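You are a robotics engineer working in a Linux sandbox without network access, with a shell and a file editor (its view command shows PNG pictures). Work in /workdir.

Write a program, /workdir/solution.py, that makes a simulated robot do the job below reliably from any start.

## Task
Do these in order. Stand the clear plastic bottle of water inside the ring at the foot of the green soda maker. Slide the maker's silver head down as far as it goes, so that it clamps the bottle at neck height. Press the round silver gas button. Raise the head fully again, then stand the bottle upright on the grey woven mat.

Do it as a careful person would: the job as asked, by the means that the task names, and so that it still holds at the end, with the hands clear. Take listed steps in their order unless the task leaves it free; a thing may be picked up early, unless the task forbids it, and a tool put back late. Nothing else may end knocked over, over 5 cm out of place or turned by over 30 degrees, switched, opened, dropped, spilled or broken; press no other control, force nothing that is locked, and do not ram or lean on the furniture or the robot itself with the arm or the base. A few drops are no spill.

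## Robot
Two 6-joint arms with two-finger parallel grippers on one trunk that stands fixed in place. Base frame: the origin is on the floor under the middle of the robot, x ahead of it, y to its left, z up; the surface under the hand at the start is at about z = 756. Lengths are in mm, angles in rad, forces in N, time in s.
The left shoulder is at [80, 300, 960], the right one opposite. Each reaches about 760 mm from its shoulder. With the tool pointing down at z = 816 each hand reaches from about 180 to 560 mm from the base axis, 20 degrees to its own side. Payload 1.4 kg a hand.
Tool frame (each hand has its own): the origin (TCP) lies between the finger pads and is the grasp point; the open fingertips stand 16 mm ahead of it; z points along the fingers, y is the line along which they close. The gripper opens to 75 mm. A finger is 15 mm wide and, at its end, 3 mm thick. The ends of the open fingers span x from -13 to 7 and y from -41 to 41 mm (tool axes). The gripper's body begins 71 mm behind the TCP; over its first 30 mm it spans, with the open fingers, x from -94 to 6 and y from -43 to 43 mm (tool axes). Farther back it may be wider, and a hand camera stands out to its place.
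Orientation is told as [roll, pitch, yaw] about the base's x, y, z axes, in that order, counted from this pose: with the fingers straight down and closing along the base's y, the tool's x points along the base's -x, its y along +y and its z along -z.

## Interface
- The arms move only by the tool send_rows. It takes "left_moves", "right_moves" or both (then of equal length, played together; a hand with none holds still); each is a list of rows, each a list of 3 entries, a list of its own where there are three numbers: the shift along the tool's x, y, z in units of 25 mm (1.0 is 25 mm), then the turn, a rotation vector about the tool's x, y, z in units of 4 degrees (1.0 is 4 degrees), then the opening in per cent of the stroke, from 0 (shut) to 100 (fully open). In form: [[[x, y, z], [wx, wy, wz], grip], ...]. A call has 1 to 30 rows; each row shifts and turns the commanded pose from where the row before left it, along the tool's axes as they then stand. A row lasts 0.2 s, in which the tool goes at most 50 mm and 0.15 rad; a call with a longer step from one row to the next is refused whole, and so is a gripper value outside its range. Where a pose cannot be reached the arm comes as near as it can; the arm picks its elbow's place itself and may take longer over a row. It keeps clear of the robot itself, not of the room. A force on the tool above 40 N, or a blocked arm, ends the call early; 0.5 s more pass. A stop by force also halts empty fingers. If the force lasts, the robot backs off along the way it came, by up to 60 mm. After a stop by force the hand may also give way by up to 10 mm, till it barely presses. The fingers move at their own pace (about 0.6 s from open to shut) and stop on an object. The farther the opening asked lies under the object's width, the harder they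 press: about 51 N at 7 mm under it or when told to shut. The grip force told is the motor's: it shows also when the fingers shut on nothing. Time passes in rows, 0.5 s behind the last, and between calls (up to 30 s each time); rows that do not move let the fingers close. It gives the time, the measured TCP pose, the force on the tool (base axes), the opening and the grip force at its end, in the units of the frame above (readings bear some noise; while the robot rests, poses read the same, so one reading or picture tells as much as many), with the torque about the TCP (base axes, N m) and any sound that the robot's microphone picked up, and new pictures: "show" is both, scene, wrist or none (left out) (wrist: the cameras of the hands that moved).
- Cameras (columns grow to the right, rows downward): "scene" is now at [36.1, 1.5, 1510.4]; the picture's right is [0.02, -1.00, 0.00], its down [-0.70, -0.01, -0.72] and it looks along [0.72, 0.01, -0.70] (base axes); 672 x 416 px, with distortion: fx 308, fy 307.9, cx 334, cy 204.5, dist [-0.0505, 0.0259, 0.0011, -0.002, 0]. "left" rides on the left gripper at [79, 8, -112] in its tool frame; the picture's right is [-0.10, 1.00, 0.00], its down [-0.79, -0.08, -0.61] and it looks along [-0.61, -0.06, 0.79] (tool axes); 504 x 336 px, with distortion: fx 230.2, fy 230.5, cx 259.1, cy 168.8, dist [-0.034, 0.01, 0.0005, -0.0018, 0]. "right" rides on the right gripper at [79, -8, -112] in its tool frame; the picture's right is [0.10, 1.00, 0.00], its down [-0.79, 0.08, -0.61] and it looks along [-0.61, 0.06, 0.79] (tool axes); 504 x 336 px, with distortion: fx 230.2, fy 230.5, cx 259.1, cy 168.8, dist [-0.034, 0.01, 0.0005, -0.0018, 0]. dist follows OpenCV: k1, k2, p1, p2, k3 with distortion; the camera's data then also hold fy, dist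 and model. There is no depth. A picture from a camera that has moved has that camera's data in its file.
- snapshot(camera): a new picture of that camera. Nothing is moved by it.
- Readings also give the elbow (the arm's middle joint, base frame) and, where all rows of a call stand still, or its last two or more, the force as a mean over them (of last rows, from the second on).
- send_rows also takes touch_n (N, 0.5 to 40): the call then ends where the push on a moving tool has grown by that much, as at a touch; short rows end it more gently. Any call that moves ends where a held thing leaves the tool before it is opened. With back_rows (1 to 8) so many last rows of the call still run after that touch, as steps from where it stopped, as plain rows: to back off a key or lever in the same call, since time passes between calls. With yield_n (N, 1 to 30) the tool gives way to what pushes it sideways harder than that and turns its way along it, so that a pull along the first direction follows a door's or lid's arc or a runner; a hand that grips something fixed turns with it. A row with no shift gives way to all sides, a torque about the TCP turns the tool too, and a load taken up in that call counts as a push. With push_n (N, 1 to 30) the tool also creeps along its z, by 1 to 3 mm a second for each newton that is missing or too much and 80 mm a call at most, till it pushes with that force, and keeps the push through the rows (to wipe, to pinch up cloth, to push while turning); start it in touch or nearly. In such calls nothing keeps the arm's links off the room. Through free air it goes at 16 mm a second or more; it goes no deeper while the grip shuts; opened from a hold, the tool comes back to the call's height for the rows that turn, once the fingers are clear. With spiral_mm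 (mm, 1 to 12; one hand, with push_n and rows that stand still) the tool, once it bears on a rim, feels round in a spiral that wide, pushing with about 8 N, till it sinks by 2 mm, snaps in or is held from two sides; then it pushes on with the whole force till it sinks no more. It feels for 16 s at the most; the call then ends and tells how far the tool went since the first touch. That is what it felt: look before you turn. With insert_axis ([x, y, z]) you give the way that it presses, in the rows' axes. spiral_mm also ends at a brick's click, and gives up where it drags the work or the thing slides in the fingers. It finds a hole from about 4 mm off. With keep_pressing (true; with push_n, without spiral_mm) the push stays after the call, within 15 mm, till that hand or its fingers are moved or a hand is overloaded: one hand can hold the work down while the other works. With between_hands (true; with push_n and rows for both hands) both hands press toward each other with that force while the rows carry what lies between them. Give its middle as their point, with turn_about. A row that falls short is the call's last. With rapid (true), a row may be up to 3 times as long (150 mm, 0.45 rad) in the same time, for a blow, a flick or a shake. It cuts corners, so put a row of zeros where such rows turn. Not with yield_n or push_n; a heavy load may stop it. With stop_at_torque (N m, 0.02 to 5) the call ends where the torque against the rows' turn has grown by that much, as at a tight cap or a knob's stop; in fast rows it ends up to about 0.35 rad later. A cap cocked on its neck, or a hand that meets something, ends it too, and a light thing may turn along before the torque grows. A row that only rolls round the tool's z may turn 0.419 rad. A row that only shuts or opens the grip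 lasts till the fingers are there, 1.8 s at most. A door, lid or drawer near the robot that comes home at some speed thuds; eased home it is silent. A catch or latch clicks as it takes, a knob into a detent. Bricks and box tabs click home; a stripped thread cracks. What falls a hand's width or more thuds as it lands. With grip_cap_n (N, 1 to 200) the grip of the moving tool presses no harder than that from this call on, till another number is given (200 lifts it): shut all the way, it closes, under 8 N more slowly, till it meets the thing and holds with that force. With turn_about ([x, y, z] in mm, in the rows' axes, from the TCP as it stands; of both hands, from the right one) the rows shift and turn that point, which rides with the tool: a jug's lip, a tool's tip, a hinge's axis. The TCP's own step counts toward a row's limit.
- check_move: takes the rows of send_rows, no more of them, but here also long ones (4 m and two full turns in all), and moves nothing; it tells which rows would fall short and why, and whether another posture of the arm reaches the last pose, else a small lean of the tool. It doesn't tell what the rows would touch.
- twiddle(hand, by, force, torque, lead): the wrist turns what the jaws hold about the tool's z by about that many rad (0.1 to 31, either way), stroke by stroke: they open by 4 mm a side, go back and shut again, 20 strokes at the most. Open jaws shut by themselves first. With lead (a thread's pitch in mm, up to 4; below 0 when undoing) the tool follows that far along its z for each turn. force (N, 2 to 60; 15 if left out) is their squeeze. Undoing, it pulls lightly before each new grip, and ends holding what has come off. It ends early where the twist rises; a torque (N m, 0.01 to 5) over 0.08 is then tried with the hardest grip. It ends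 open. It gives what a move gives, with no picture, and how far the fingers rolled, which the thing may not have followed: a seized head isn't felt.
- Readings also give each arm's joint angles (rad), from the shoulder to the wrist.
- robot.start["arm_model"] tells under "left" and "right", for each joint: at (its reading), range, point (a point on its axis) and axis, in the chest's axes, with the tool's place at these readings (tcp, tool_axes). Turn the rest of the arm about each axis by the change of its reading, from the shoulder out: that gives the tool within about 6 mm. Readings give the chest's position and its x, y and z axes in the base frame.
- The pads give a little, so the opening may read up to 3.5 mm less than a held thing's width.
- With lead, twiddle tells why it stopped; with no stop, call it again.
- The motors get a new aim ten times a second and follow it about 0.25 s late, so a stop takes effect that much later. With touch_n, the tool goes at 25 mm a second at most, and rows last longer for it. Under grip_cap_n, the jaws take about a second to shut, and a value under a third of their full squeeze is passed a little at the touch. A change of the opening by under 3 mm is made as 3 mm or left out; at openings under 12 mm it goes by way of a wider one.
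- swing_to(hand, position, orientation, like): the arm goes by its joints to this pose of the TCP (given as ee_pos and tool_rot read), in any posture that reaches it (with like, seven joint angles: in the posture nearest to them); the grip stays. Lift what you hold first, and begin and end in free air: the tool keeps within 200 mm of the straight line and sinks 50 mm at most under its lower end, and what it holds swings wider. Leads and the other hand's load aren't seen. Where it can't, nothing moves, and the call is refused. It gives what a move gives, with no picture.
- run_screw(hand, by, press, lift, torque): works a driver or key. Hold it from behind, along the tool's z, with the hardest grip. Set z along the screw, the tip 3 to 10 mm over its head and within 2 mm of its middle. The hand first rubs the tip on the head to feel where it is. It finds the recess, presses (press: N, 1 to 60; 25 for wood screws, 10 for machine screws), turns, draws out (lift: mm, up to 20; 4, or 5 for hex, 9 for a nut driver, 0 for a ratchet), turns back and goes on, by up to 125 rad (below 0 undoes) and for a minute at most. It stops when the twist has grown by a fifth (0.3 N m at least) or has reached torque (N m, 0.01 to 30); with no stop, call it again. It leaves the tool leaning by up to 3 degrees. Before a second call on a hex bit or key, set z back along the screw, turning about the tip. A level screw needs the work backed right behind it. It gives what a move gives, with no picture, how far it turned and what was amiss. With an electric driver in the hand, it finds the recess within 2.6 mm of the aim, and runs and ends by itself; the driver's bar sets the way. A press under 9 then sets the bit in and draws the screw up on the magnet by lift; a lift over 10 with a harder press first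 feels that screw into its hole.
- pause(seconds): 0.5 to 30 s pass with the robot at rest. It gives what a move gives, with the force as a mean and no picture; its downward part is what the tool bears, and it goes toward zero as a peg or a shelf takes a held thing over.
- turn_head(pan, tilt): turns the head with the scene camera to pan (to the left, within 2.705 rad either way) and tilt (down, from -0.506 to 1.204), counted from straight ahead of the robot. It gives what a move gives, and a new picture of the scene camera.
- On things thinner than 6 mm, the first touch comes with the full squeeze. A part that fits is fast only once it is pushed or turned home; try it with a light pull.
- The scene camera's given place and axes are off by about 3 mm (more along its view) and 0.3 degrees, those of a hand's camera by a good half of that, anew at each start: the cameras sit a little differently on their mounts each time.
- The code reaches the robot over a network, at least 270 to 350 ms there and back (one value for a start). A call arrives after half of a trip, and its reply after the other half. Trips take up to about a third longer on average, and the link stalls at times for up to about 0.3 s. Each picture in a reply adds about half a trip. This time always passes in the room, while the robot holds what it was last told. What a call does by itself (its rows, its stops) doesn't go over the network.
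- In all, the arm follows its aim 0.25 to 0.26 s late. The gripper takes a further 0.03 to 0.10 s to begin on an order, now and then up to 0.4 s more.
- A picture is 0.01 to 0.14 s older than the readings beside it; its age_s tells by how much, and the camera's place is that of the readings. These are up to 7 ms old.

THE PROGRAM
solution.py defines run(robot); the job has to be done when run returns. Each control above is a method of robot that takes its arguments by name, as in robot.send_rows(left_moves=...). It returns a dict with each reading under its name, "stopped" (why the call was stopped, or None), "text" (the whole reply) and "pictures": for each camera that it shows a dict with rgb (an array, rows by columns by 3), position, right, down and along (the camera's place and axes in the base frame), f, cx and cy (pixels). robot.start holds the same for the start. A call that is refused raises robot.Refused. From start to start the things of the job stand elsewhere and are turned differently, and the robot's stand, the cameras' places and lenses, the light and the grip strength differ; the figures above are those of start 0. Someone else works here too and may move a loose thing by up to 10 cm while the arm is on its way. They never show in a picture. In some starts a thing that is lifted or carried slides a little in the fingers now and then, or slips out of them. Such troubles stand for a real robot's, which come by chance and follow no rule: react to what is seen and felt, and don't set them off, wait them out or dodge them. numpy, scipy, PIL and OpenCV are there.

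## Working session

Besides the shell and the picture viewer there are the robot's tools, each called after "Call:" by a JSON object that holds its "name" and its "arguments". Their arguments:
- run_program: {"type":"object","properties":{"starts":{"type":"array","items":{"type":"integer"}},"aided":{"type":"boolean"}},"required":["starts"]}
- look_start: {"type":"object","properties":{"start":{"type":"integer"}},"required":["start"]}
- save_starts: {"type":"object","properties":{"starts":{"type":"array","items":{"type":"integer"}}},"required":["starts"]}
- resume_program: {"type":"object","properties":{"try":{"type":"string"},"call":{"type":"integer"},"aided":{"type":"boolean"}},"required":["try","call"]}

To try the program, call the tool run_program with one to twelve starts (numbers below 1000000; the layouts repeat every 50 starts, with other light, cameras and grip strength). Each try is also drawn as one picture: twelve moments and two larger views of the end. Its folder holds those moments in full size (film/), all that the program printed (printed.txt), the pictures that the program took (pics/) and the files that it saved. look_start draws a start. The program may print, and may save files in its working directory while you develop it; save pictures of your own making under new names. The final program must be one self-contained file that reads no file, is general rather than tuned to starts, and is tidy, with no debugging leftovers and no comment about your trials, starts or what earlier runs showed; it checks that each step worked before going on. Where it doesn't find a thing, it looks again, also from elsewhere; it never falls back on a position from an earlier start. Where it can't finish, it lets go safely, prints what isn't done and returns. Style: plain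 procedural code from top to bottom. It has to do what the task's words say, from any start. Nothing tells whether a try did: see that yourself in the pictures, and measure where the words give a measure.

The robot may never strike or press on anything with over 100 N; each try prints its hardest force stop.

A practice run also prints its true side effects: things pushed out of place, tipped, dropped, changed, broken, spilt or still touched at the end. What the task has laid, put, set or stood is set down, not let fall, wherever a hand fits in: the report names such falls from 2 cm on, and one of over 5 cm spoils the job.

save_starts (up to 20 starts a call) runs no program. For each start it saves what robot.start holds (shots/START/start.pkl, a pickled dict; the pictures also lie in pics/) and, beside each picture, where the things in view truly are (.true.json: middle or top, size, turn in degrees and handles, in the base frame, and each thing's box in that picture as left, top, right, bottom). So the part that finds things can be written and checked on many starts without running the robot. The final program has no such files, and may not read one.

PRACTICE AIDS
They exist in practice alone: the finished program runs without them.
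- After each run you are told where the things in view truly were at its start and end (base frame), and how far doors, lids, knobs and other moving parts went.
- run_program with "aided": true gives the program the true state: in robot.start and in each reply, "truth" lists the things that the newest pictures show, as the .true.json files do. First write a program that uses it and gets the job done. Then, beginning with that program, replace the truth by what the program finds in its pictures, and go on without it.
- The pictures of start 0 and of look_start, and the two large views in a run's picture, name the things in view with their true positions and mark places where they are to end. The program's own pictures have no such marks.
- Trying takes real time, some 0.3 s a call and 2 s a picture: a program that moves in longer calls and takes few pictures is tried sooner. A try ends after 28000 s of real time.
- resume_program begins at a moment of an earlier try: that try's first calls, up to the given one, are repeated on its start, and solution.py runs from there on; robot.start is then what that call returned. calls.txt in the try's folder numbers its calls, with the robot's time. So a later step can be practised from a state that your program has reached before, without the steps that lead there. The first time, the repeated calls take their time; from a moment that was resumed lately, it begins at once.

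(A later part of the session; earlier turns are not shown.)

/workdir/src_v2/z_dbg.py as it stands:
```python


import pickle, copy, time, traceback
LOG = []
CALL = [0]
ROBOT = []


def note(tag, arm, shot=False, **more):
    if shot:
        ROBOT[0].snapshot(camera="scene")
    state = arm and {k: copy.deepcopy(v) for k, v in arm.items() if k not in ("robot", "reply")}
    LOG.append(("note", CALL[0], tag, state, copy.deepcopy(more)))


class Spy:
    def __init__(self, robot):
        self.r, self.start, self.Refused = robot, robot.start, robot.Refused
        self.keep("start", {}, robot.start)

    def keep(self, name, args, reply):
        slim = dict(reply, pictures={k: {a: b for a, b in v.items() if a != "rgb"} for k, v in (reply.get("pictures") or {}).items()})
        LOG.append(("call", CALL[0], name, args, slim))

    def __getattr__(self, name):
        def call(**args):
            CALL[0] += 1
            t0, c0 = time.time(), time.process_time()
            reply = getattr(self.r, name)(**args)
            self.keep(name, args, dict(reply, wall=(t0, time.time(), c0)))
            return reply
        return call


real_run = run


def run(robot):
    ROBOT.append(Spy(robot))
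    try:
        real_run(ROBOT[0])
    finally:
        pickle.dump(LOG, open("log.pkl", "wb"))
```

View /workdir/runs/023_start67/film.png

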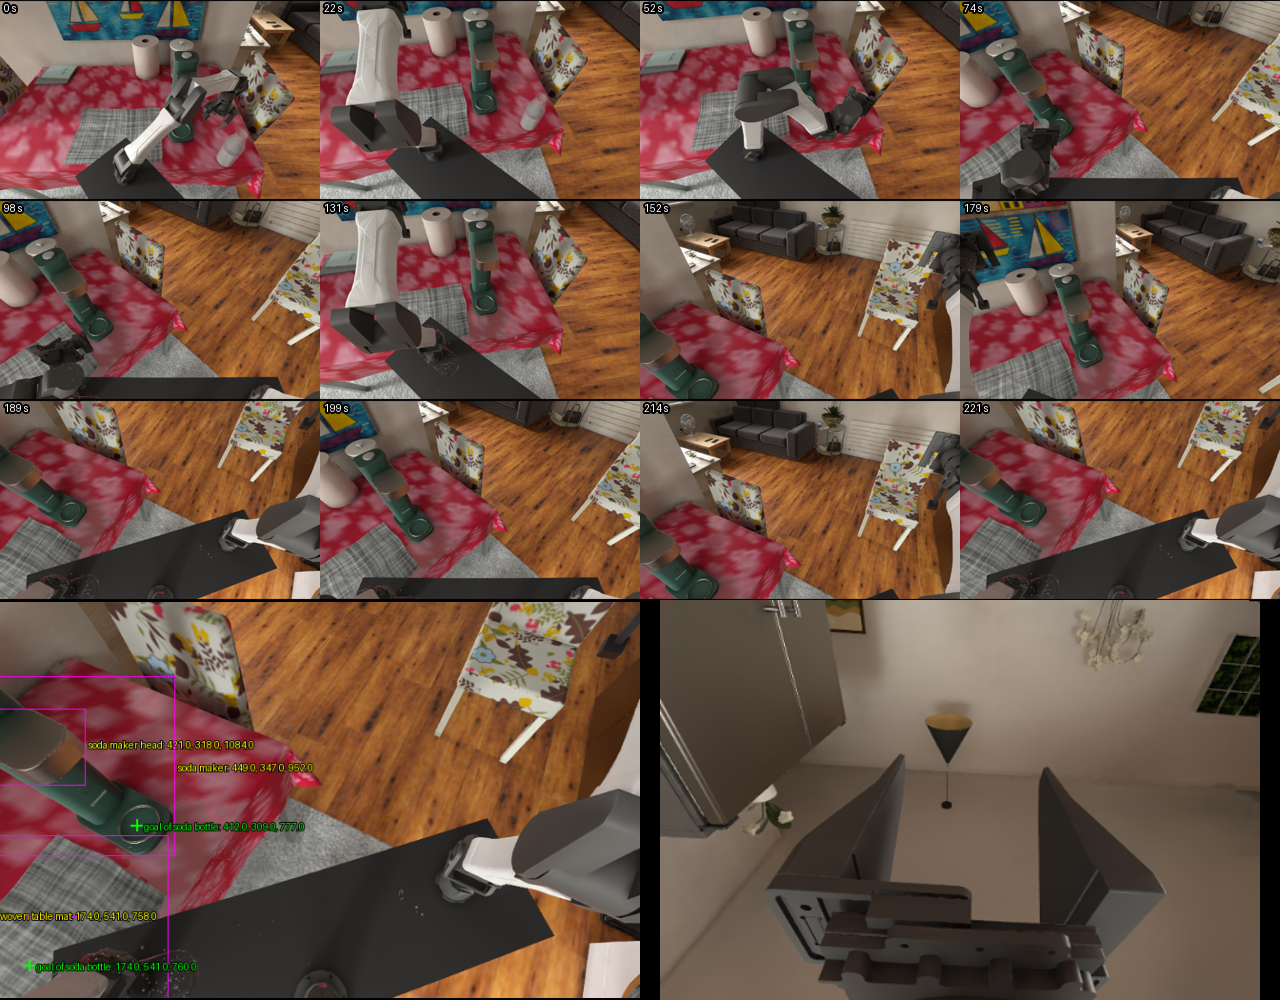

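```bash
cd /workdir; ls; wc -l src/*.py solution.py; cat build.py; cat src/a_head.py
```

```text
build.py
dev
pics
runs
shots
solution.py
src
src_v1
src_v2
start0
v
    53 src/a_head.py
   272 src/b_see.py
   256 src/c_arm.py
   562 src/d_job.py
    43 src/z_dbg.py
  1184 solution.py
  2370 total
import sys,re
src=''.join(open(f'/workdir/src/{n}.py').read() for n in ('a_head','b_see','c_arm','d_job'))
src=re.sub(r'(?m)^ *print\(.*#DBG\n','',src)
if 'final' in sys.argv: out=re.sub(r'(?m)^.*#DBG\n','',src)
else: out=src+open('/workdir/src/z_dbg.py').read()
open('/workdir/solution.py','w').write(out)
open('/workdir/dev/sol.py','w').write(re.sub(r'(?m)^.*#DBG\n','',src))
print(len(out.split('\n')),'lines')
"""Fizz a bottle of water in the soda maker, then stand it on the mat.

The head camera finds the maker, the bottle and the mat by fitting outlines to picture edges.
The same fit in a hand's camera tells where that hand truly is, as its readings are off.
Lengths are in mm, angles in rad, forces in N.
"""
import contextlib
import warnings

import cv2
import numpy as np
from scipy.ndimage import gaussian_filter
from scipy.spatial.transform import Rotation

UP = np.array([0.0, 0.0, 1.0])
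DEG = np.pi / 180
RNG = np.random.default_rng(0)
TABLE = 756.5

# The maker in its own frame: origin in the middle of the ring, x toward the column.
# Each part is a rounded block: middle x, half length, half width, corner radius, bottom, top.
FOOT = (53, 115, 65, 42, -20, 0)
COLUMN = (118, 44.5, 50, 28.5, 0, 370)
HEAD = (12.5, 60, 44.5, 30, 286, 329.5)
BUTTON = (118, 19.5, 19.5, 19.4, 370, 377)
HEAD_TRAVEL = 58
SEAT = TABLE - FOOT[4]

# The bottle's wall from the bottom up: height, radius.
BOTTLE = ((5, 39), (150, 39.5), (199, 22), (225, 21.7))
NECK = 211
BOTTLE_WEIGHT = 6.2

# Handling it: the neck sits near the fingertips and leans back, so that the hand passes under the head.
GRIP_AHEAD = 3
LEAN = 4.5 * DEG
HOVER = 14
FOOT_BERTH = 104
TIP_BELOW_TCP = 10

# The arm's six driven joints: their range, their stiffness in N mm per rad, and how far friction
# leaves them behind. Under a load the hand sags by FLEX mm per N more than the motors read.
LOWEST = np.array([-2.58, -1.53, 0.45, -1.53, -1.53, -2.06])
HIGHEST = np.array([2.58, 2.05, 3.05, 1.53, 1.53, 2.06])
STIFFNESS = np.array([80e3, 80e3, 80e3, 11e3, 11e3, 11e3])
FRICTION = np.array([3, 9, 9, 6, 4, 2]) / 1000
FLEX = 0.65
HARDEST = 36
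SHOULDER_OUT, UPPER_ARM, FOREARM, ELBOW_BEND, WRIST = 20, 264, 252.3, 0.24, 73.9
WRIST_TO_TCP = np.array([43.6, 0, 166.6])
FINGERS_DOWN = np.diag([-1.0, 1.0, -1.0])
FOLDED = [-0.35, 1.6, 0.3, 0, 0]
SAFE_HEIGHT = 1115
```

```bash
cd /workdir; cat src/b_see.py
```

```text
# ---------------------------------------------------------------- pictures

def turn_by(vector):
    return Rotation.from_rotvec(vector).as_matrix()


def heading(azimuth):
    return np.array([np.cos(azimuth), np.sin(azimuth), 0.0])


def project(picture, points):
    d = points - picture["position"]
    depth = np.maximum(d @ picture["along"], 1e-3)
    x = np.clip(d @ picture["right"] / depth, -2, 2)
    y = np.clip(d @ picture["down"] / depth, -2, 2)
    k1, k2, p1, p2, k3 = picture["dist"]
    r = x * x + y * y
    s = 1 + r * (k1 + r * (k2 + r * k3))
    u = picture["cx"] + picture["f"] * (x * s + 2 * p1 * x * y + p2 * (r + 2 * x * x))
    v = picture["cy"] + picture["fy"] * (y * s + 2 * p2 * x * y + p1 * (r + 2 * y * y))
    return np.stack([u, v], -1).astype(np.float32)


def values_at(picture, image, points):
    """The image's values at a two-dimensional array of points, zero outside the picture."""
    return cv2.remap(image.astype(np.float32), project(picture, points), None, cv2.INTER_LINEAR)


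def level_grid(z, step):
    """Points that cover the robot's reach at one height."""
    x, y = np.meshgrid(np.arange(100, 900, step), np.arange(-700, 800, step))
    return np.dstack([x, y, np.full(x.shape, z)]).astype(float)


def colours(picture):
    return gaussian_filter(picture["rgb"].astype(np.float32), (0.7, 0.7, 0)).transpose(2, 0, 1)


def saturation(picture):
    rgb = colours(picture)
    return (rgb.max(0) - rgb.min(0)) / (rgb.max(0) + 10)


def edge_field(picture, blur=0.8, glints=1):
    """Edge directions as doubled-angle vectors, near length one however faint the edge is.
    Highlights narrower than glints pixels are left out."""
    red, green, blue = picture["rgb"].astype(np.float32).transpose(2, 0, 1)
    grey = cv2.morphologyEx(gaussian_filter((red + green + blue) / 3, 0.4), cv2.MORPH_OPEN, np.ones((1, glints)))
    field = 0
    for layers in ([grey], [red - green, (red + green) / 2 - blue]):
        slopes = [gaussian_filter(a, blur, (0, 1)) + 1j * gaussian_filter(a, blur, (1, 0)) for a in layers]
        energy = sum(np.abs(s) ** 2 for s in slopes).astype(np.float32)
        field = field + sum(s * s for s in slopes) / (cv2.dilate(energy, np.ones((3, 3))) + 3 * np.median(energy) + 1e-6)
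    return np.dstack([field.real, field.imag]).astype(np.float32) / 2


def fit_outline(picture, field, outline, pivot, spread, samples=4000, kept=120):
    """Shift an outline (rows of point and tangent) and turn it about the pivot till it lies on edges.
    spread holds the likely size of the shift and turn. Returns shift, rotation and score."""
    pixels = project(picture, outline[:, :3])
    outline = outline[((pixels > 0) & (pixels < field.shape[1::-1])).all(1)]
    if len(outline) < 20:
        return np.zeros(3), np.eye(3), 0.0
    along = project(picture, outline[:, :3] + outline[:, 3:]) - project(picture, outline[:, :3])
    doubled = 2 * np.arctan2(along[:, 0], -along[:, 1])
    normals = np.c_[np.cos(doubled), np.sin(doubled)].ravel() / len(outline)

    def scores(tries):
        moves = tries * spread
        points = (outline[:, :3] - pivot) @ turn_by(-moves[:, 3:]) + pivot + moves[:, None, :3]
        return values_at(picture, field, points).reshape(len(tries), -1) @ normals - 0.003 * (tries ** 2).sum(1)

    tries = RNG.normal(size=(samples, 6)) * np.greater(spread, 0)
    score = np.concatenate([scores(part) for part in np.array_split(tries, samples // 2000 + 1)])
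    best = np.argsort(-score)[:kept]
    tries, score = tries[best], score[best]
    for generation in range(60):
        apart = tries[RNG.integers(kept, size=kept)] - tries[RNG.integers(kept, size=kept)]
        if generation < 30:
            step = 0.1 * (RNG.normal(size=tries.shape) * np.greater(spread, 0) + apart)
        else:
            step = tries[np.argsort(-score)[RNG.integers(kept // 10, size=kept)]] - tries + 0.6 * apart
        fresh = tries + step * RNG.random((kept, 1)) ** 0.5
        fresh_score = scores(fresh)
        better = fresh_score > score
        tries[better], score[better] = fresh[better], fresh_score[better]
    move = tries[score.argmax()] * spread
    return move[:3], turn_by(move[3:]), score.max()


# ---------------------------------------------------------------- outlines

def placed(outline, origin, rotation):
    return np.c_[outline[:, :3] @ rotation.T + origin, outline[:, 3:] @ rotation.T]


def block_rim(block, step):
    """Evenly spaced points round a block, with their tangents."""
    middle, length, width, radius = block[:4]
    a = np.linspace(0, 2 * np.pi, 81) + 0.01
    x = middle + np.sign(np.cos(a)) * (length - radius) + radius * np.cos(a)
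    y = np.sign(np.sin(a)) * (width - radius) + radius * np.sin(a)
    way = np.r_[0, np.cumsum(np.hypot(np.diff(x), np.diff(y)))]
    at = np.arange(0, way[-1], step)
    rim, ahead = (np.c_[np.interp(s, way, x), np.interp(s, way, y)] for s in (at, at + 1))
    return rim, ahead - rim


def inside_block(block, points):
    middle, length, width, radius, bottom, top = block
    corner = np.abs(points[..., :2] - [middle, 0]) - [length - radius, width - radius]
    within = np.linalg.norm(np.maximum(corner, 0), axis=-1) < radius - 1
    return within & (points[..., 2] > bottom + 1) & (points[..., 2] < top - 1)


def maker_outline(eye, maker, parts=(FOOT, COLUMN, HEAD, BUTTON), step=7):
    """The edges of these parts of the maker that can be seen from the eye."""
    rotation = turn_by(UP * maker["yaw"])
    eye = (eye - maker["seat"]) @ rotation
    blocks = {block: block for block in (FOOT, COLUMN, BUTTON)}
    blocks[HEAD] = HEAD[:4] + (HEAD[4] - maker["drop"], HEAD[5] - maker["drop"])
    rows = []
    for part in parts:
        middle, bottom, top = blocks[part][0], *blocks[part][4:]
        rim, tangents = block_rim(part, step)
        for z in (top,) if part in (COLUMN, BUTTON) else (top, bottom):
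            rows += [[*point, z, *tangent, 0] for point, tangent in zip(rim, tangents)]
        rim = block_rim(part, 1)[0]
        bearing = np.angle((rim - eye[:2]) @ [1, 1j] / complex(middle - eye[0], -eye[1]))
        for side in (rim[bearing.argmin()], rim[bearing.argmax()]):
            rows += [[*side, z, 0, 0, 1] for z in np.arange(bottom + step / 2, top, step)]
    rows = np.array(rows)
    to_eye = eye - rows[:, :3]
    to_eye /= np.linalg.norm(to_eye, axis=1, keepdims=True)
    rays = rows[:, None, :3] + to_eye[:, None] * np.geomspace(3, 450, 60)[:, None]
    hidden = np.any([inside_block(block, rays).any(1) for block in blocks.values()], 0)
    return placed(rows[~hidden], maker["seat"], rotation)


def bottle_outline(eye, foot, axis=UP, up_to=225, step=4):
    """The bottle's outline as seen from the eye, as far as a height on it."""
    rotation = turn_by(np.cross(UP, axis))
    eye = (eye - foot) @ rotation
    facing, distance = np.arctan2(eye[1], eye[0]), np.hypot(eye[0], eye[1])
    rows = []
    for (z0, r0), (z1, r1) in zip(BOTTLE, BOTTLE[1:]):
        slope = (r1 - r0) / (z1 - z0)
        grazing = (r0 + slope * (eye[2] - z0)) / distance
        for side in (-1, 1) if abs(grazing) < 1 else ():
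            out = heading(facing + side * np.arccos(grazing))
            rows += [[*(out * (r0 + slope * (z - z0)) + UP * z), *(out * slope + UP)]
                     for z in np.arange(z0 + step / 2, z1, step)]
    for (z, radius), span in ((BOTTLE[0], 1.5), (BOTTLE[-1], np.pi)):
        rows += [[*(heading(a) * radius + UP * z), *heading(a + np.pi / 2)]
                 for a in facing + np.linspace(-span, span, int(2.5 * span * radius / step))]
    rows = np.array(rows)
    return placed(rows[rows[:, 2] <= up_to], foot, rotation)


# ---------------------------------------------------------------- finding things with the head camera

def fit_maker(picture, field, maker, reach, parts=(FOOT, COLUMN, HEAD, BUTTON)):
    """The maker's place within about reach of a guess, and the fit's score."""
    outline = maker_outline(picture["position"], maker, parts)
    shift, rotation, score = fit_outline(picture, field, outline, maker["seat"], [reach, reach, 0, 0, 0, reach / 100])
    return dict(maker, seat=maker["seat"] + shift, yaw=maker["yaw"] + np.arctan2(rotation[1, 0], rotation[0, 0])), score


def find_maker(picture, drop):
    """Start from the near end of each large green patch. None if no patch fits."""
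    red, green, blue = colours(picture)
    grid = level_grid(TABLE + 10, 4)
    mask = values_at(picture, (green - np.maximum(red, 0.9 * blue)) / (green + red + 20), grid) > 0.04
    count, labels, stats, _ = cv2.connectedComponentsWithStats(cv2.morphologyEx(mask.astype(np.uint8), cv2.MORPH_OPEN, np.ones((3, 3))))
    field, fits = edge_field(picture), []
    for label in [k for k in range(1, count) if stats[k, cv2.CC_STAT_AREA] > 400]:
        away = grid[labels == label] - picture["position"]
        distance = np.hypot(away[:, 0], away[:, 1])
        front = away[distance < distance.min() + 25].mean(0)
        bearing = np.arctan2(front[1], front[0])
        seat = np.r_[(picture["position"] + front + 50 * heading(bearing))[:2], SEAT]
        for yaw in bearing + np.array([-25, 0, 25]) * DEG:
            fits.append(fit_maker(picture, field, dict(seat=seat, yaw=yaw, drop=drop), 15))
    if not fits:
        return None
    maker, score = fit_maker(picture, field, max(fits, key=lambda fit: fit[1])[0], 4)
    print("maker score", score)  #DBG
    return maker if score > 0.25 else None


def head_drop(picture, maker):
    """How far the maker's head stands below its highest place."""
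    field, fits = edge_field(picture), []
    maker = fit_maker(picture, field, maker, 2, (FOOT, COLUMN, BUTTON))[0]
    for drop in np.linspace(0, HEAD_TRAVEL, 4):
        outline = maker_outline(picture["position"], dict(maker, drop=drop), (HEAD,), 3)
        shift, _, score = fit_outline(picture, field, outline, maker["seat"], [0, 0, 10, 0, 0, 0], 500, 30)
        fits.append((score, drop - shift[2]))
    return max(fits)[1]


def fit_bottle(picture, field, foot, reach, lean=0.0, axis=UP, up_to=225):
    """The bottle's foot and axis near a guess, and the fit's score. The foot's height is taken as known."""
    outline = bottle_outline(picture["position"], foot, axis, up_to)
    shift, rotation, score = fit_outline(picture, field, outline, foot, [reach, reach, 0, lean, lean, 0], 3000, 60)
    return foot + shift, rotation @ axis, score


def on_table(picture, grid):
    """Which points of a level grid lie within the red tablecloth."""
    red, green, blue = colours(picture)
    cloth = values_at(picture, (red > 1.4 * green + 10) & (blue > 0.9 * green), grid) > 0.5
    cloth = cv2.morphologyEx(cloth.astype(np.uint8), cv2.MORPH_OPEN, np.ones((5, 5)))
    if cloth.any():
        cloth = cv2.fillConvexPoly(cloth, cv2.convexHull(cv2.findNonZero(cloth)), 1)
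    return cloth > 0


def weave(picture, blur):
    """How much fine texture the picture shows."""
    grey = picture["rgb"].astype(np.float32).mean(2)
    return gaussian_filter(np.abs(gaussian_filter(grey, 0.7) - gaussian_filter(grey, 2)) / (grey + 20), blur)


def veil(picture, feet):
    """How far colour and weave are washed out within a bottle's shape at each of these places."""
    vivid = np.minimum(np.maximum(saturation(picture) / 0.45, weave(picture, 1.3) / 0.03), 1)
    away = (feet - picture["position"]) * [1, 1, 0]
    away /= np.linalg.norm(away, axis=2, keepdims=True)
    across = np.cross(UP, away)
    inside = [feet + UP * z + across * w for z in (0, 50, 100, 150) for w in (-25, 0, 25)]
    outside = [feet + UP * z + across * w for z in (0, 50, 100, 150) for w in (-54, 54)] + [feet - away * 58] * 3
    inside, outside = (np.mean([values_at(picture, vivid, points) for points in side], 0) for side in (inside, outside))
    return outside - inside


def find_bottle(picture, near=None):
    """Where the bottle stands on the table: a washed-out shape with its outline. None if nowhere.
    Against the weave the outline is faint, which will do near a place where the bottle is expected."""
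    grid = level_grid(TABLE, 6)
    in_view = np.ones(picture["rgb"].shape[:2])
    likely = on_table(picture, grid) & (values_at(picture, in_view, grid + UP * NECK) > 0.5)
    if near is not None:
        likely &= np.linalg.norm((grid - near)[..., :2], axis=2) < 160
    washed = veil(picture, grid) * likely
    peaks = (washed == cv2.dilate(washed, np.ones((9, 9)))) & (washed > 0.1)
    field, fits = edge_field(picture), []
    for guess in grid[peaks][np.argsort(-washed[peaks])[:8]]:
        foot, _, score = fit_bottle(picture, field, guess, 12)
        fits.append((score + 0.4 * veil(picture, foot[None, None]).item(), score, foot))
    print("bottle scores", [(round(float(f[0]), 2), round(float(f[1]), 2)) for f in sorted(fits, key=lambda f: -f[0])[:3]])  #DBG
    merit, score, foot = max(fits, key=lambda fit: fit[0], default=(0, 0, None))
    return foot if score > 0.33 or (near is not None and merit > 0.33) else None


def woven(picture):
    """Where the picture shows grey weave."""
    return (saturation(picture) < 0.25) & (weave(picture, 2.5) > 0.012)


def find_mat(picture):
    """Points on the woven patch within the tablecloth, and how far each lies from its edge. None if there is none."""
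    grid = level_grid(TABLE + 3, 4)
    mask = (values_at(picture, woven(picture), grid) > 0.5) & on_table(picture, grid)
    mask = cv2.morphologyEx(mask.astype(np.uint8), cv2.MORPH_CLOSE, np.ones((3, 3)))
    depth = 4 * cv2.distanceTransform(np.pad(mask, 1), cv2.DIST_L2, 5)[1:-1, 1:-1]
    if depth.max() < 65:
        return None
    labels = cv2.connectedComponents((depth > 55).astype(np.uint8))[1]
    inner = labels == labels.flat[depth.argmax()]
    return grid[inner], depth[inner]
```

```bash
cd /workdir; cat src/c_arm.py
```

```text
# ---------------------------------------------------------------- the arm's geometry

def aim(azimuth, dip=0.0, roll=0.0):
    """The tool's axes with the fingers along an azimuth, dipped below the level and rolled."""
    return turn_by(UP * azimuth) @ turn_by([0, dip - np.pi / 2, 0]) @ FINGERS_DOWN @ turn_by(UP * roll)


def azimuth_of(rotation):
    return np.arctan2(rotation[1, 2], rotation[0, 2])


def turn_between(first, second):
    return Rotation.from_matrix(first.T @ second).as_rotvec()


def pose_at(arm, joints):
    out = heading(joints[0])
    side = np.cross(UP, out)
    upper, fore, link = (out * np.sin(a) + UP * np.cos(a) for a in np.cumsum(joints[1:4]) - [0, ELBOW_BEND, 0])
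    z = link * np.cos(joints[4]) + side * np.sin(joints[4])
    x = turn_by(z * joints[5]) @ np.cross(side, link)
    rotation = np.c_[x, np.cross(z, x), z]
    wrist = arm["shoulder"] + SHOULDER_OUT * out + UPPER_ARM * upper + FOREARM * fore + WRIST * link
    return wrist + rotation @ WRIST_TO_TCP, rotation


def joints_for(arm, position, rotation):
    x, _, z = rotation.T
    wrist = position - rotation @ WRIST_TO_TCP - arm["shoulder"]
    swing = np.arctan2(wrist[1], wrist[0])
    out = heading(swing)
    side = np.cross(UP, out)
    link = z - side * (z @ side)
    link /= np.linalg.norm(link)
    ahead, above = (wrist - WRIST * link) @ out - SHOULDER_OUT, (wrist - WRIST * link)[2]
    bend = np.arccos(np.clip((ahead ** 2 + above ** 2 - UPPER_ARM ** 2 - FOREARM ** 2) / (2 * UPPER_ARM * FOREARM), -1, 1))
    lean = np.arctan2(ahead, above) - np.arctan2(FOREARM * np.sin(bend), UPPER_ARM + FOREARM * np.cos(bend))
    pitch = (np.arctan2(link @ out, link[2]) - lean - bend - ELBOW_BEND + np.pi) % (2 * np.pi) - np.pi
    unrolled = np.cross(side, link)
    roll = np.arctan2(np.cross(unrolled, x) @ z, unrolled @ x)
    return np.array([swing, lean, bend + ELBOW_BEND, pitch, np.arcsin(np.clip(z @ side, -1, 1)), roll])


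def per_newton(arm, joints):
    """What the soft joints must be told on top, for the tool to push upward with one newton."""
    heights = np.array([pose_at(arm, joints + step)[0][2] for step in 1e-4 * np.eye(6)])
    return (heights - pose_at(arm, joints)[0][2]) / 1e-4 / STIFFNESS


def read_pose(arm):
    reply, hand = arm["reply"], arm["hand"]
    return np.array(reply[hand + "_ee_pos"]), Rotation.from_euler("xyz", reply[hand + "_tool_rot"]).as_matrix() @ FINGERS_DOWN


def corrected(arm, pose):
    """Where the tool truly is when the motors read this pose."""
    return pose[0] + arm["shift"] - UP * FLEX * arm["load"], arm["turn"] @ pose[1]


def true_pose(arm):
    return corrected(arm, read_pose(arm))


def wanted_pose(arm):
    return corrected(arm, pose_at(arm, arm["want"]))


def joints_to_reach(arm, position, rotation, load=0.0):
    return joints_for(arm, position - arm["shift"] + UP * FLEX * load, arm["turn"].T @ rotation)


def strain(arm, position, rotation, load=0.0, shove=0.0):
    """Zero for an easy pose. It grows toward the ends of the joints' range, and where a lasting load or
    a brief shove makes the arm trail its command so far that the robot would take it for blocked."""
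    joints = joints_to_reach(arm, position, rotation)
    told = joints + (load + shove) * per_newton(arm, joints) if load or shove else joints
    reached = pose_at(arm, joints)[0]
    room = np.minimum([joints, told] - LOWEST, HIGHEST - [joints, told]).min()
    missed = np.linalg.norm(reached + arm["shift"] - position)
    trail = np.linalg.norm(pose_at(arm, told)[0] - reached) if load else 0
    blocked = max(0, trail - 52) / 5 + max(0, trail - 64) + 100 * max(0, abs(told - joints)[1] - 0.16)
    return 30 * max(0, 0.15 - room) + missed / 10 + blocked


# ---------------------------------------------------------------- moving

def new_arm(robot, hand, side):
    arm = dict(robot=robot, hand=hand, side=side, reply=robot.start, grip=100,
               shoulder=np.array(robot.start["chest position"]) + [60, -300 * side, 0],
               shift=np.zeros(3), turn=np.eye(3), sighted=False, parked=False, clicked=False, hold=None)
    start_from(arm, joints_for(arm, *read_pose(arm)))
    return arm


def start_from(arm, joints):
    arm.update(want=joints, sent=joints, load=0.0, trim=np.zeros(6), drag=np.zeros(6))


def swing(arm, joints):
    """Go to these joint angles outright, so that the robot's command and the one kept here agree."""
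    position, rotation = pose_at(arm, joints)
    with warnings.catch_warnings():
        warnings.simplefilter("ignore")
        angles = Rotation.from_matrix(rotation @ FINGERS_DOWN).as_euler("xyz")
    arm["reply"] = arm["robot"].swing_to(hand=arm["hand"], position=position.tolist(), orientation=angles.tolist())
    start_from(arm, joints)


def rows_between(arm, first, last):
    for count in range(1, 200):
        poses = [pose_at(arm, joints) for joints in np.linspace(first, last, count + 1)]
        steps = [((b[0] - a[0]) @ a[1], turn_between(a[1], b[1])) for a, b in zip(poses, poses[1:])]
        if all(np.linalg.norm(shift) < 48 and np.linalg.norm(turn) < 0.145 for shift, turn in steps):
            break
    return [[(shift / 25).tolist(), (turn / (4 * DEG)).tolist(), arm["grip"]] for shift, turn in steps]


def play(*parts):
    """Command one arm or both, each given with a list of joint angles, a row each.
    Raises RuntimeError if the robot stops."""
    rows = {}
    for arm, path in parts:
        path = np.clip([arm["sent"], *path], LOWEST, HIGHEST)
        rows[arm["hand"]] = [row for first, last in zip(path, path[1:]) for row in rows_between(arm, first, last)]
        arm.update(sent=path[-1], parked=False)
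    count = max(map(len, rows.values()))
    for arm, _ in parts:
        rows[arm["hand"]] += [[[0, 0, 0], [0, 0, 0], arm["grip"]]] * (count - len(rows[arm["hand"]]))
    for k in range(0, count, 30):
        reply = parts[0][0]["robot"].send_rows(**{hand + "_moves": rows[hand][k:k + 30] for hand in rows}, show="none")
        for arm, _ in parts:
            arm.update(reply=reply, clicked=arm["clicked"] or "heard: click" in reply["text"])
            note("play", arm)  #DBG
            if reply["stopped"]:
                start_from(arm, joints_for(arm, *read_pose(arm)))
        if reply["stopped"]:
            raise RuntimeError(reply["stopped"])


def follow(arm, poses, load=None, trim=None):
    """Lead the tool through true poses while the load it is to bear and the joints' trim change evenly.
    Each joint is led by its friction. Where the wrist can't bend up far enough, the fingers dip."""
    loads = np.linspace(arm["load"], arm["load"] if load is None else load, len(poses) + 1)[1:]
    trims = np.linspace(arm["trim"], arm["trim"] if trim is None else trim, len(poses) + 1)[1:]
    path = []
    for (position, rotation), load, trim in zip(poses, loads, trims):
        across = np.cross(UP, rotation[:, 2])
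        for dip in np.arange(0, 30) * DEG:
            want = joints_to_reach(arm, position, turn_by(across * dip) @ rotation, load)
            drag = np.clip(arm["drag"] + 3 * (want - arm["want"]), -FRICTION, FRICTION)
            told = want + load * per_newton(arm, want) + trim + drag
            if told[3] > LOWEST[3]:
                break
        arm.update(want=want, load=load, trim=trim, drag=drag)
        path.append(told)
    play((arm, path))


def move(arm, position, rotation=None, load=None, step=30):
    """Go straight to a true pose. The trim fits one place only, so it fades on a long way."""
    start, start_rotation = wanted_pose(arm)
    turn = np.zeros(3) if rotation is None else turn_between(start_rotation, rotation)
    way = np.linalg.norm(position - start)
    change = 0 if load is None else abs(load - arm["load"])
    count = int(max(way / step, np.linalg.norm(turn) / 0.12, change / 1.2)) + 2
    poses = [(start + (position - start) * s, start_rotation @ turn_by(turn * s)) for s in np.linspace(0, 1, count + 1)[1:]]
    follow(arm, poses, load, arm["trim"] * (way < 45 and change == 0))


def settle(arm, within=1.5):
    """Trim out what friction and load keep the joints short of their aim."""
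    for _ in range(3):
        (position, rotation), (goal, goal_rotation) = read_pose(arm), pose_at(arm, arm["want"])
        if np.linalg.norm(position - goal) < within and np.linalg.norm(turn_between(rotation, goal_rotation)) < within * 0.7 * DEG:
            return
        short = arm["want"] - joints_for(arm, position, rotation)
        arm["drag"] = np.clip(arm["drag"] + 1.5 * short, -FRICTION, FRICTION)
        follow(arm, [wanted_pose(arm)] * 2, trim=np.clip(arm["trim"] + 0.7 * short, -0.04, 0.04))


def set_grip(arm, grip):
    if grip != arm["grip"]:
        arm["grip"] = grip
        play((arm, [arm["sent"]] * 3))


def push(arm, direction, travel, force, helpers=()):
    """Push straight up (1) or down (-1) from about touching, a little harder each time, while a helper bears down.
    Tells whether it came to an end within the travel: a click, or a stop that the hardest push doesn't move.
    The robot cuts a hard push short, so a stroke may take several."""
    arm["clicked"] = False
    position, rotation = wanted_pose(arm)
    start = height = position[2]
    rests = [(helper, helper["want"] + helper["trim"], per_newton(helper, helper["want"])) for helper in helpers]
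    for _ in range(16):
        arm["want"] = joints_to_reach(arm, np.r_[position[:2], height], rotation)
        ramp = np.linspace(2.5, force, int(force / 5) + 2)
        loads = np.r_[ramp[1:], [force] * 4, ramp[-2::-1]]
        with contextlib.suppress(RuntimeError):
            play((arm, arm["want"] + arm["trim"] + np.outer(direction * loads, per_newton(arm, arm["want"]))),
                 *[(helper, rest - np.outer(1 + 0.55 * loads, upward)) for helper, rest, upward in rests])
        height, before = true_pose(arm)[0][2], height
        gone, gained = direction * (height - start), direction * (height - before)
        note("push", arm, force=force, gone=gone, clicked=arm["clicked"], stop=arm["reply"]["stopped"], hp=[true_pose(h)[0] for h in helpers])  #DBG
        if arm["clicked"] or (force == HARDEST and gained < 1):
            return True
        if gone > travel + 15:
            break
        force = min(force + 3 * (gained < 15), HARDEST)
    return False


def park(arm):
    """Fold the arm high up and turn it to its own side, out of the picture."""
    if arm["parked"]:
        return
    if read_pose(arm)[0][2] < 1050:
        play((arm, [arm["sent"] - [0, 0.7, 0, 0, 0, 0]]))
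    play((arm, [np.r_[arm["sent"][0], FOLDED]]))
    swing(arm, np.r_[-0.8 * arm["side"], FOLDED])
    arm["parked"] = True


def overhead(position, rotation):
    """The pose at the safe height over a pose. The fingers dip little there, or it would be out of reach."""
    excess = max(0, -np.arcsin(rotation[2, 2]) - 12 * DEG)
    return np.r_[position[:2], max(position[2], SAFE_HEIGHT)], turn_by(excess * heading(azimuth_of(rotation) - np.pi / 2)) @ rotation


def travel(arms, arm, position, rotation):
    """Bring a hand over a pose at the safe height, with the other of these arms parked."""
    for other in arms:
        if other is not arm:
            park(other)
    above, rotation = overhead(position, rotation)
    if arm["parked"]:
        arm["want"] = joints_to_reach(arm, above, rotation)
        play((arm, [np.r_[arm["want"][0], FOLDED], arm["want"]]))
    else:
        here, here_rotation = wanted_pose(arm)
        move(arm, *overhead(np.r_[here[:2], max(here[2], above[2])], here_rotation))
        move(arm, above, rotation)


def withdraw(arm, distance):
    """Draw the hand back, then up, and park it."""
    back_off(arm, distance)
    move(arm, *overhead(*wanted_pose(arm)))
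    park(arm)


def back_off(arm, distance):
    position, rotation = wanted_pose(arm)
    move(arm, position - distance * heading(azimuth_of(rotation)), load=0.0, step=15)
```

```bash
cd /workdir; sed -n 1,330p src/d_job.py
```

```text
# ---------------------------------------------------------------- keeping track of things and hands

def on_maker(maker, x, y, z):
    return maker["seat"] + turn_by(UP * maker["yaw"]) @ [x, y, z]


def from_foot(maker, point):
    """The level way from the core of the maker's foot to a point."""
    x, y, _ = (point - maker["seat"]) @ turn_by(UP * maker["yaw"])
    middle, length, width, radius = FOOT[:4]
    core = on_maker(maker, np.clip(x, middle - length + radius, middle + length - radius), np.clip(y, radius - width, width - radius), 0)
    return (point - core) * [1, 1, 0]


def standing_at(maker, point):
    """The point on the maker's foot or on the table under a point."""
    return np.r_[point[:2], SEAT if np.linalg.norm(from_foot(maker, point)) < FOOT[3] else TABLE]


def snapshot(robot, camera="scene"):
    return robot.snapshot(camera=camera)["pictures"][camera]


def look_toward(robot, point):
    return robot.turn_head(pan=float(np.arctan2(point[1], point[0])), tilt=0.95)["pictures"]["scene"]


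def look_for(robot, name, find, toward=None):
    """What find returns for a picture. The head looks toward a point first, then all round."""
    found = None if toward is None else find(look_toward(robot, toward))
    for pan, tilt in ((0, 0.9), (0.6, 0.9), (-0.6, 0.9), (0.3, 0.7), (-0.3, 0.7), (0.3, 1.1), (-0.3, 1.1)):
        if found is None:
            found = find(robot.turn_head(pan=pan, tilt=tilt)["pictures"]["scene"])
    if found is None:
        raise RuntimeError(f"{name} is nowhere in sight")
    return found


def refind_maker(picture, last):
    """The maker at its last place or elsewhere, or None. Its head's drop stands unless the picture clearly differs."""
    field = edge_field(picture)
    maker, score = fit_maker(picture, field, last, 5, (FOOT, COLUMN, BUTTON))
    maker = maker if score > 0.35 else find_maker(picture, last["drop"])
    if maker is None:
        return None
    drop = head_drop(picture, maker)
    if abs(drop - last["drop"]) > 15:
        maker["drop"] = np.clip(drop, 0, HEAD_TRAVEL)
    maker = fit_maker(picture, field, maker, 2)[0]
    note("maker", None, maker=maker, score=score, drop=drop)  #DBG
    return maker


def refind_bottle(picture, world, faint=True):
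    """The standing bottle's foot at its last place or elsewhere, or None. With faint, a weak outline nearby will do."""
    field, maker = edge_field(picture), world["maker"]
    foot, _, score = fit_bottle(picture, field, standing_at(maker, world["bottle"]), 10)
    foot = foot if score > 0.33 else find_bottle(picture)
    if foot is None and faint:
        foot = find_bottle(picture, world["bottle"])
    if foot is not None and standing_at(maker, foot)[2] != foot[2]:
        foot = fit_bottle(picture, field, standing_at(maker, foot), 12)[0]
    note("bottle", None, foot=foot, score=score)  #DBG
    return foot


def track_maker(robot, world):
    last = world["maker"]
    world["maker"] = look_for(robot, "the soda maker", lambda picture: refind_maker(picture, last), last["seat"])
    return world["maker"]


def track_bottle(robot, world):
    world["bottle"] = look_for(robot, "the bottle", lambda picture: refind_bottle(picture, world), world["maker"]["seat"])
    return world["bottle"]


def on_mat(robot, foot):
    """Whether there is weave all round the near side of a bottle that stands here."""
    picture = look_toward(robot, foot)
    around = foot + 60 * np.array([[heading(np.arctan2(foot[1], foot[0]) + a) for a in np.linspace(1.6, 4.7, 20)]])
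    note("mat", None, foot=foot, woven=values_at(picture, woven(picture), around).mean())  #DBG
    return values_at(picture, woven(picture), around).mean() > 0.9


def hand_view(arm, picture):
    """The hand's picture with its camera put where it is held to truly be."""
    axes = {name: arm["turn"] @ picture[name] for name in ("right", "down", "along")}
    return dict(picture, **axes, position=true_pose(arm)[0] + arm["turn"] @ (picture["position"] - read_pose(arm)[0]))


def fit_hand(arm, picture, maker, foot, blur, reach, angle, samples):
    """The arm with the correction under which its picture best shows these things, and the fit's score."""
    view = hand_view(arm, picture)
    outlines = [] if maker is None else [maker_outline(view["position"], maker, step=5)]
    outlines += [] if foot is None else [bottle_outline(view["position"], foot, step=2)]
    shift, rotation, score = fit_outline(view, edge_field(picture, blur, 9), np.vstack(outlines),
                                         true_pose(arm)[0], [reach] * 3 + [angle] * 3, samples)
    return dict(arm, shift=arm["shift"] - shift @ rotation, turn=rotation.T @ arm["turn"]), score


def sight(arm, picture, maker, foot=None):
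    """Correct the hand's true place from how its camera sees the maker and the standing bottle.
    A first sighting searches widely. The bottle has the last word on the shift. Tells whether it worked."""
    trial = arm
    for search in [(2.0, 18, 0.07, 60000)] * (not arm["sighted"]) + [(1.0, 7, 0.03, 15000), (0.8, 2.5, 0.01, 3000)]:
        trial, score = fit_hand(trial, picture, maker, foot, *search)
    bottle_score = 0  #DBG
    arm["sighted"] = score > 0.24
    if foot is not None:
        trial, bottle_score = fit_hand(trial, picture, None, foot, 0.8, 3, 0, 2000)
        arm["sighted"] = score > 0.19 and bottle_score > 0.17
    note("sight", trial, score=score, bscore=bottle_score, maker=maker, foot=foot)  #DBG
    if arm["sighted"]:
        arm.update(shift=trial["shift"], turn=trial["turn"])
    return arm["sighted"]


def home_in(arm, position, rotation, within, maker, foot=None):
    """Go to a pose and sight the hand there, again while that changes its place by much."""
    for _ in range(3):
        move(arm, position, rotation, step=20)
        before = arm["shift"]
        if sight(arm, snapshot(arm["robot"], arm["hand"]), maker, foot) and np.linalg.norm(arm["shift"] - before) < within:
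            return
    raise RuntimeError("the hand's camera can't confirm where the hand is")


def crowding(maker, point, azimuth):
    """Zero where a level hand at the point is well clear of the maker's head and column."""
    x, y, _ = ((point - np.outer(np.arange(0, 300, 30), heading(azimuth)) - maker["seat"]) @ turn_by(UP * maker["yaw"])).T
    return max(0, 125 - np.hypot(x - np.clip(x, 0, COLUMN[0]), y).min()) / 10


def best_approach(arm, maker, point, dip, back, load=0.0, shove=0.0, roll=0.0, slant=45, leeway=25, lower=0, beside=False):
    """The cost, azimuth and dip of the easiest way to a point from a stand-off behind it.
    The hand best comes in slantwise from its own side of the maker."""
    options = []
    for off in np.arange(-leeway, leeway + 1, 5):
        azimuth = maker["yaw"] + arm["side"] * (slant + off) * DEG
        for extra in sorted(range(-lower, 21, 2), key=abs):
            rotation = aim(azimuth, dip + extra * DEG, roll * arm["side"])
            reach = strain(arm, point, rotation, load, shove) + strain(arm, point - back * heading(azimuth), rotation)
            cost = abs(off) / 25 + abs(extra) / 5 + reach + (crowding(maker, point, azimuth) if beside else 0)
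            options.append((cost, azimuth, dip + extra * DEG))
            if cost - reach > min(options)[0] or reach < 0.01:
                break
    return min(options)


def best_arm(arms, plan):
    """The arm whose plan, a cost first, is cheapest, and the rest of that plan. One at work is preferred."""
    (cost, *rest), arm = min(((plan(arm), arm) for arm in arms), key=lambda both: both[0][0] + 2 * both[1]["parked"])
    note("plan", arm, cost=cost, rest=[np.round(r / DEG) if np.ndim(r) == 0 else r.round() for r in rest])  #DBG
    if cost > 20:
        raise RuntimeError("out of both arms' reach")
    return arm, *rest


def face_maker(arms, arm, maker):
    """Give a hand its first sighting, well clear of the maker's head."""
    if not arm["sighted"]:
        point = on_maker(maker, 0, 0, HEAD[5] + 15)
        _, azimuth, dip = best_approach(arm, maker, point, 10 * DEG, 130)
        position, rotation = point - 130 * heading(azimuth), aim(azimuth, dip)
        travel(arms, arm, position, rotation)
        home_in(arm, position, rotation, 20, maker)


# ---------------------------------------------------------------- handling the bottle

def holds_bottle(arm):
    return arm["hold"] is not None and 36 < arm["reply"][arm["hand"] + "_width"] < 50


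def held_bottle(arm):
    """The held bottle's foot and axis, from the hand's place and how it sits in the fingers."""
    position, rotation = true_pose(arm)
    return position + rotation @ arm["hold"]["foot"], rotation @ aim(0, arm["hold"]["dip"])[2]


def holding_pose(arm, foot, azimuth, under_head=False):
    """The hand's pose that puts the held bottle's foot at a point. Under the maker's head
    the neck leans back toward the hand, so that the fingers stay clear."""
    lean = max(0, LEAN + arm["hold"]["dip"] / 2) * under_head
    rotation = aim(azimuth, arm["hold"]["dip"] - lean)
    return foot + UP * BOTTLE[0][1] * np.sin(lean) - rotation @ arm["hold"]["foot"], rotation


def bear(arm, foot, azimuth, under_head=False, step=10):
    """Bring the held bottle's foot to a point. A lift that friction holds back is cut short, and is tried harder."""
    for extra in (0, 0.6, 1.2):
        with contextlib.suppress(RuntimeError):
            return move(arm, *holding_pose(arm, foot, azimuth, under_head), BOTTLE_WEIGHT + extra, step)
        if not holds_bottle(arm):
            raise RuntimeError("the bottle has left the fingers")
    raise RuntimeError("the arm is blocked")


def plan_taking(arm, maker, foot):
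    needs = dict(leeway=35) if foot[2] == SEAT else dict(leeway=45, beside=True)
    return best_approach(arm, maker, foot + UP * NECK, -4 * DEG, 140 if foot[2] == SEAT else 70, BOTTLE_WEIGHT, **needs)


def take_bottle(robot, arms, arm, world):
    """Close the fingers on the neck of the standing bottle and lift it a little. Returns the hand's azimuth."""
    maker, foot = world["maker"], world["bottle"]
    face_maker(arms, arm, maker)
    in_maker = foot[2] == SEAT
    _, azimuth, dip = plan_taking(arm, maker, foot)
    rotation = aim(azimuth, dip)
    neck = foot + UP * NECK - GRIP_AHEAD * heading(azimuth)
    stand_off = neck - (110 if in_maker else 70) * heading(azimuth)
    travel(arms, arm, stand_off, rotation)
    set_grip(arm, 100)
    for position, within, seen in ((stand_off, 14, None if in_maker else foot), (neck - 22 * heading(azimuth), 8, foot)):
        now = refind_bottle(snapshot(robot), world, faint=False)
        if now is not None and np.linalg.norm(now - foot) > 10:
            raise RuntimeError("the bottle has been moved")
        home_in(arm, position, rotation, within, maker, seen)
    move(arm, neck, rotation, step=8)
    settle(arm, 2.5)
    position, rotation = true_pose(arm)
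    arm["hold"] = dict(foot=(foot - position) @ rotation * [1, 0, 1], dip=-np.arcsin(rotation[2, 2]))
    set_grip(arm, 0)
    note("taken", arm, shot=True)  #DBG
    if not holds_bottle(arm):
        raise RuntimeError("the fingers missed the bottle's neck")
    bear(arm, foot + UP * HOVER, azimuth, in_maker, 5)
    settle(arm, 3)
    check_hold(arm, snapshot(robot, arm["hand"]))
    return azimuth


def check_hold(arm, picture):
    """See in the hand's picture that the bottle is still in the fingers, and note how far it has slid."""
    view, (foot, axis) = hand_view(arm, picture), held_bottle(arm)
    outline = bottle_outline(view["position"], foot, axis, step=3)
    shift, rotation, score = fit_outline(view, edge_field(picture, 0.8, 9), outline, foot + NECK * axis, [2, 2, 5, 0.03, 0.03, 0])
    note("hold", arm, slid=shift, turned=turn_between(np.eye(3), rotation) / DEG, score=score, shot=True)  #DBG
    if not holds_bottle(arm):
        raise RuntimeError("the bottle has left the fingers")
    if score > 0.2 and shift[2] < -4:
        arm["hold"]["foot"] = arm["hold"]["foot"] + shift[2] * axis @ true_pose(arm)[1]


def route(maker, start, start_azimuth, goal, azimuth):
    """The bottle's foot and the hand's azimuth along a way low over the table, round the maker's foot."""
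    count = int(max(np.linalg.norm(goal - start) / 14, abs(azimuth - start_azimuth) / 0.06)) + 2
    way = []
    for share in np.linspace(0, 1, count + 1)[1:]:
        foot = np.r_[(start + (goal - start) * share)[:2], TABLE + HOVER]
        away = from_foot(maker, foot)
        foot = foot + away * max(0, FOOT_BERTH / np.linalg.norm(away) - 1)
        way.append((foot, start_azimuth + (azimuth - start_azimuth) * share))
    return way


def plan_carrying(arm, maker, foot, cost, azimuth, goal):
    """The cost of taking the bottle and carrying it to a goal, given the cost and azimuth there."""
    taking, start_azimuth, _ = plan_taking(arm, maker, foot)
    start, goal = (point - 140 * heading(a) * (point[2] == SEAT) for point, a in ((foot, start_azimuth), (goal, azimuth)))
    way = route(maker, start, start_azimuth, goal, azimuth)
    return [taking + cost + max(strain(arm, point + UP * NECK, aim(a, 6 * DEG), BOTTLE_WEIGHT) for point, a in way) / 2]


def carry(arm, maker, goal, azimuth):
    position, rotation = wanted_pose(arm)
    way = route(maker, position + rotation @ arm["hold"]["foot"], azimuth_of(rotation), goal, azimuth)
    follow(arm, [holding_pose(arm, *point) for point in way], trim=np.zeros(6))


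def hover_before_ring(arm, maker, azimuth, distance, z=SEAT, under_head=True):
    bear(arm, np.r_[(maker["seat"] - distance * heading(azimuth))[:2], z + HOVER], azimuth, under_head)


def lift_out(arm, maker, azimuth):
    """Take the held bottle off the maker's foot and down to the table's level beside it."""
    for distance in (45, 140):
        settle(arm, 3)
        hover_before_ring(arm, maker, azimuth, distance)
    hover_before_ring(arm, maker, azimuth, 140, TABLE, False)


def touch_down(arm, spot, azimuth, under_head=False):
    """Lower the held bottle onto a spot and hand its weight over. The robot may stop the arm at the touch."""
    pose = holding_pose(arm, spot, azimuth, under_head)
    with contextlib.suppress(RuntimeError):
        move(arm, *pose, step=5)
    if not holds_bottle(arm):
        raise RuntimeError("the bottle has left the fingers")
    move(arm, *pose, load=0.0)


def let_go(arm, distance):
    """Slacken the arm, open the fingers and draw back. Opening can shift the robot's command, so it is set anew."""
    resting = joints_for(arm, *read_pose(arm))
    play((arm, [resting] * 2))
    start_from(arm, resting)
    set_grip(arm, 100)
    arm["hold"] = None
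    back_off(arm, distance)
    swing(arm, arm["want"])


def ring_error(robot, arm, world, z=None):
    """Where the head camera sees the held bottle's foot: from the ring's middle, and from where it was held to be."""
    picture, (foot, axis) = snapshot(robot), held_bottle(arm)
    field = edge_field(picture)
    maker, score = fit_maker(picture, field, world["maker"], 3)
    seen, seen_axis, bottle_score = fit_bottle(picture, field, np.r_[foot[:2], z or foot[2]], 8, 0.02, axis, 195)
    note("ring", arm, maker=maker, score=score, seen=seen, axis=seen_axis, held=(foot, axis), bscore=bottle_score)  #DBG
    if score < 0.25 or bottle_score < 0.25:
        raise RuntimeError("the bottle or the ring is not where it should be")
    world["maker"] = maker
    return (seen - maker["seat"]) * [1, 1, 0], (seen - foot) * [1, 1, 0]


def hover_over(robot, arm, world, offset, azimuth, within):
    """Bring the bottle's foot over a point near the ring's middle, by what the head camera sees."""
    for _ in range(4):
        bear(arm, world["maker"]["seat"] + offset + UP * HOVER, azimuth, True)
        settle(arm, min(within, 3))
        error, surprise = ring_error(robot, arm, world)
        arm["hold"]["foot"] = arm["hold"]["foot"] + surprise @ true_pose(arm)[1]
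        if np.linalg.norm(error - offset) < within:
            return
```

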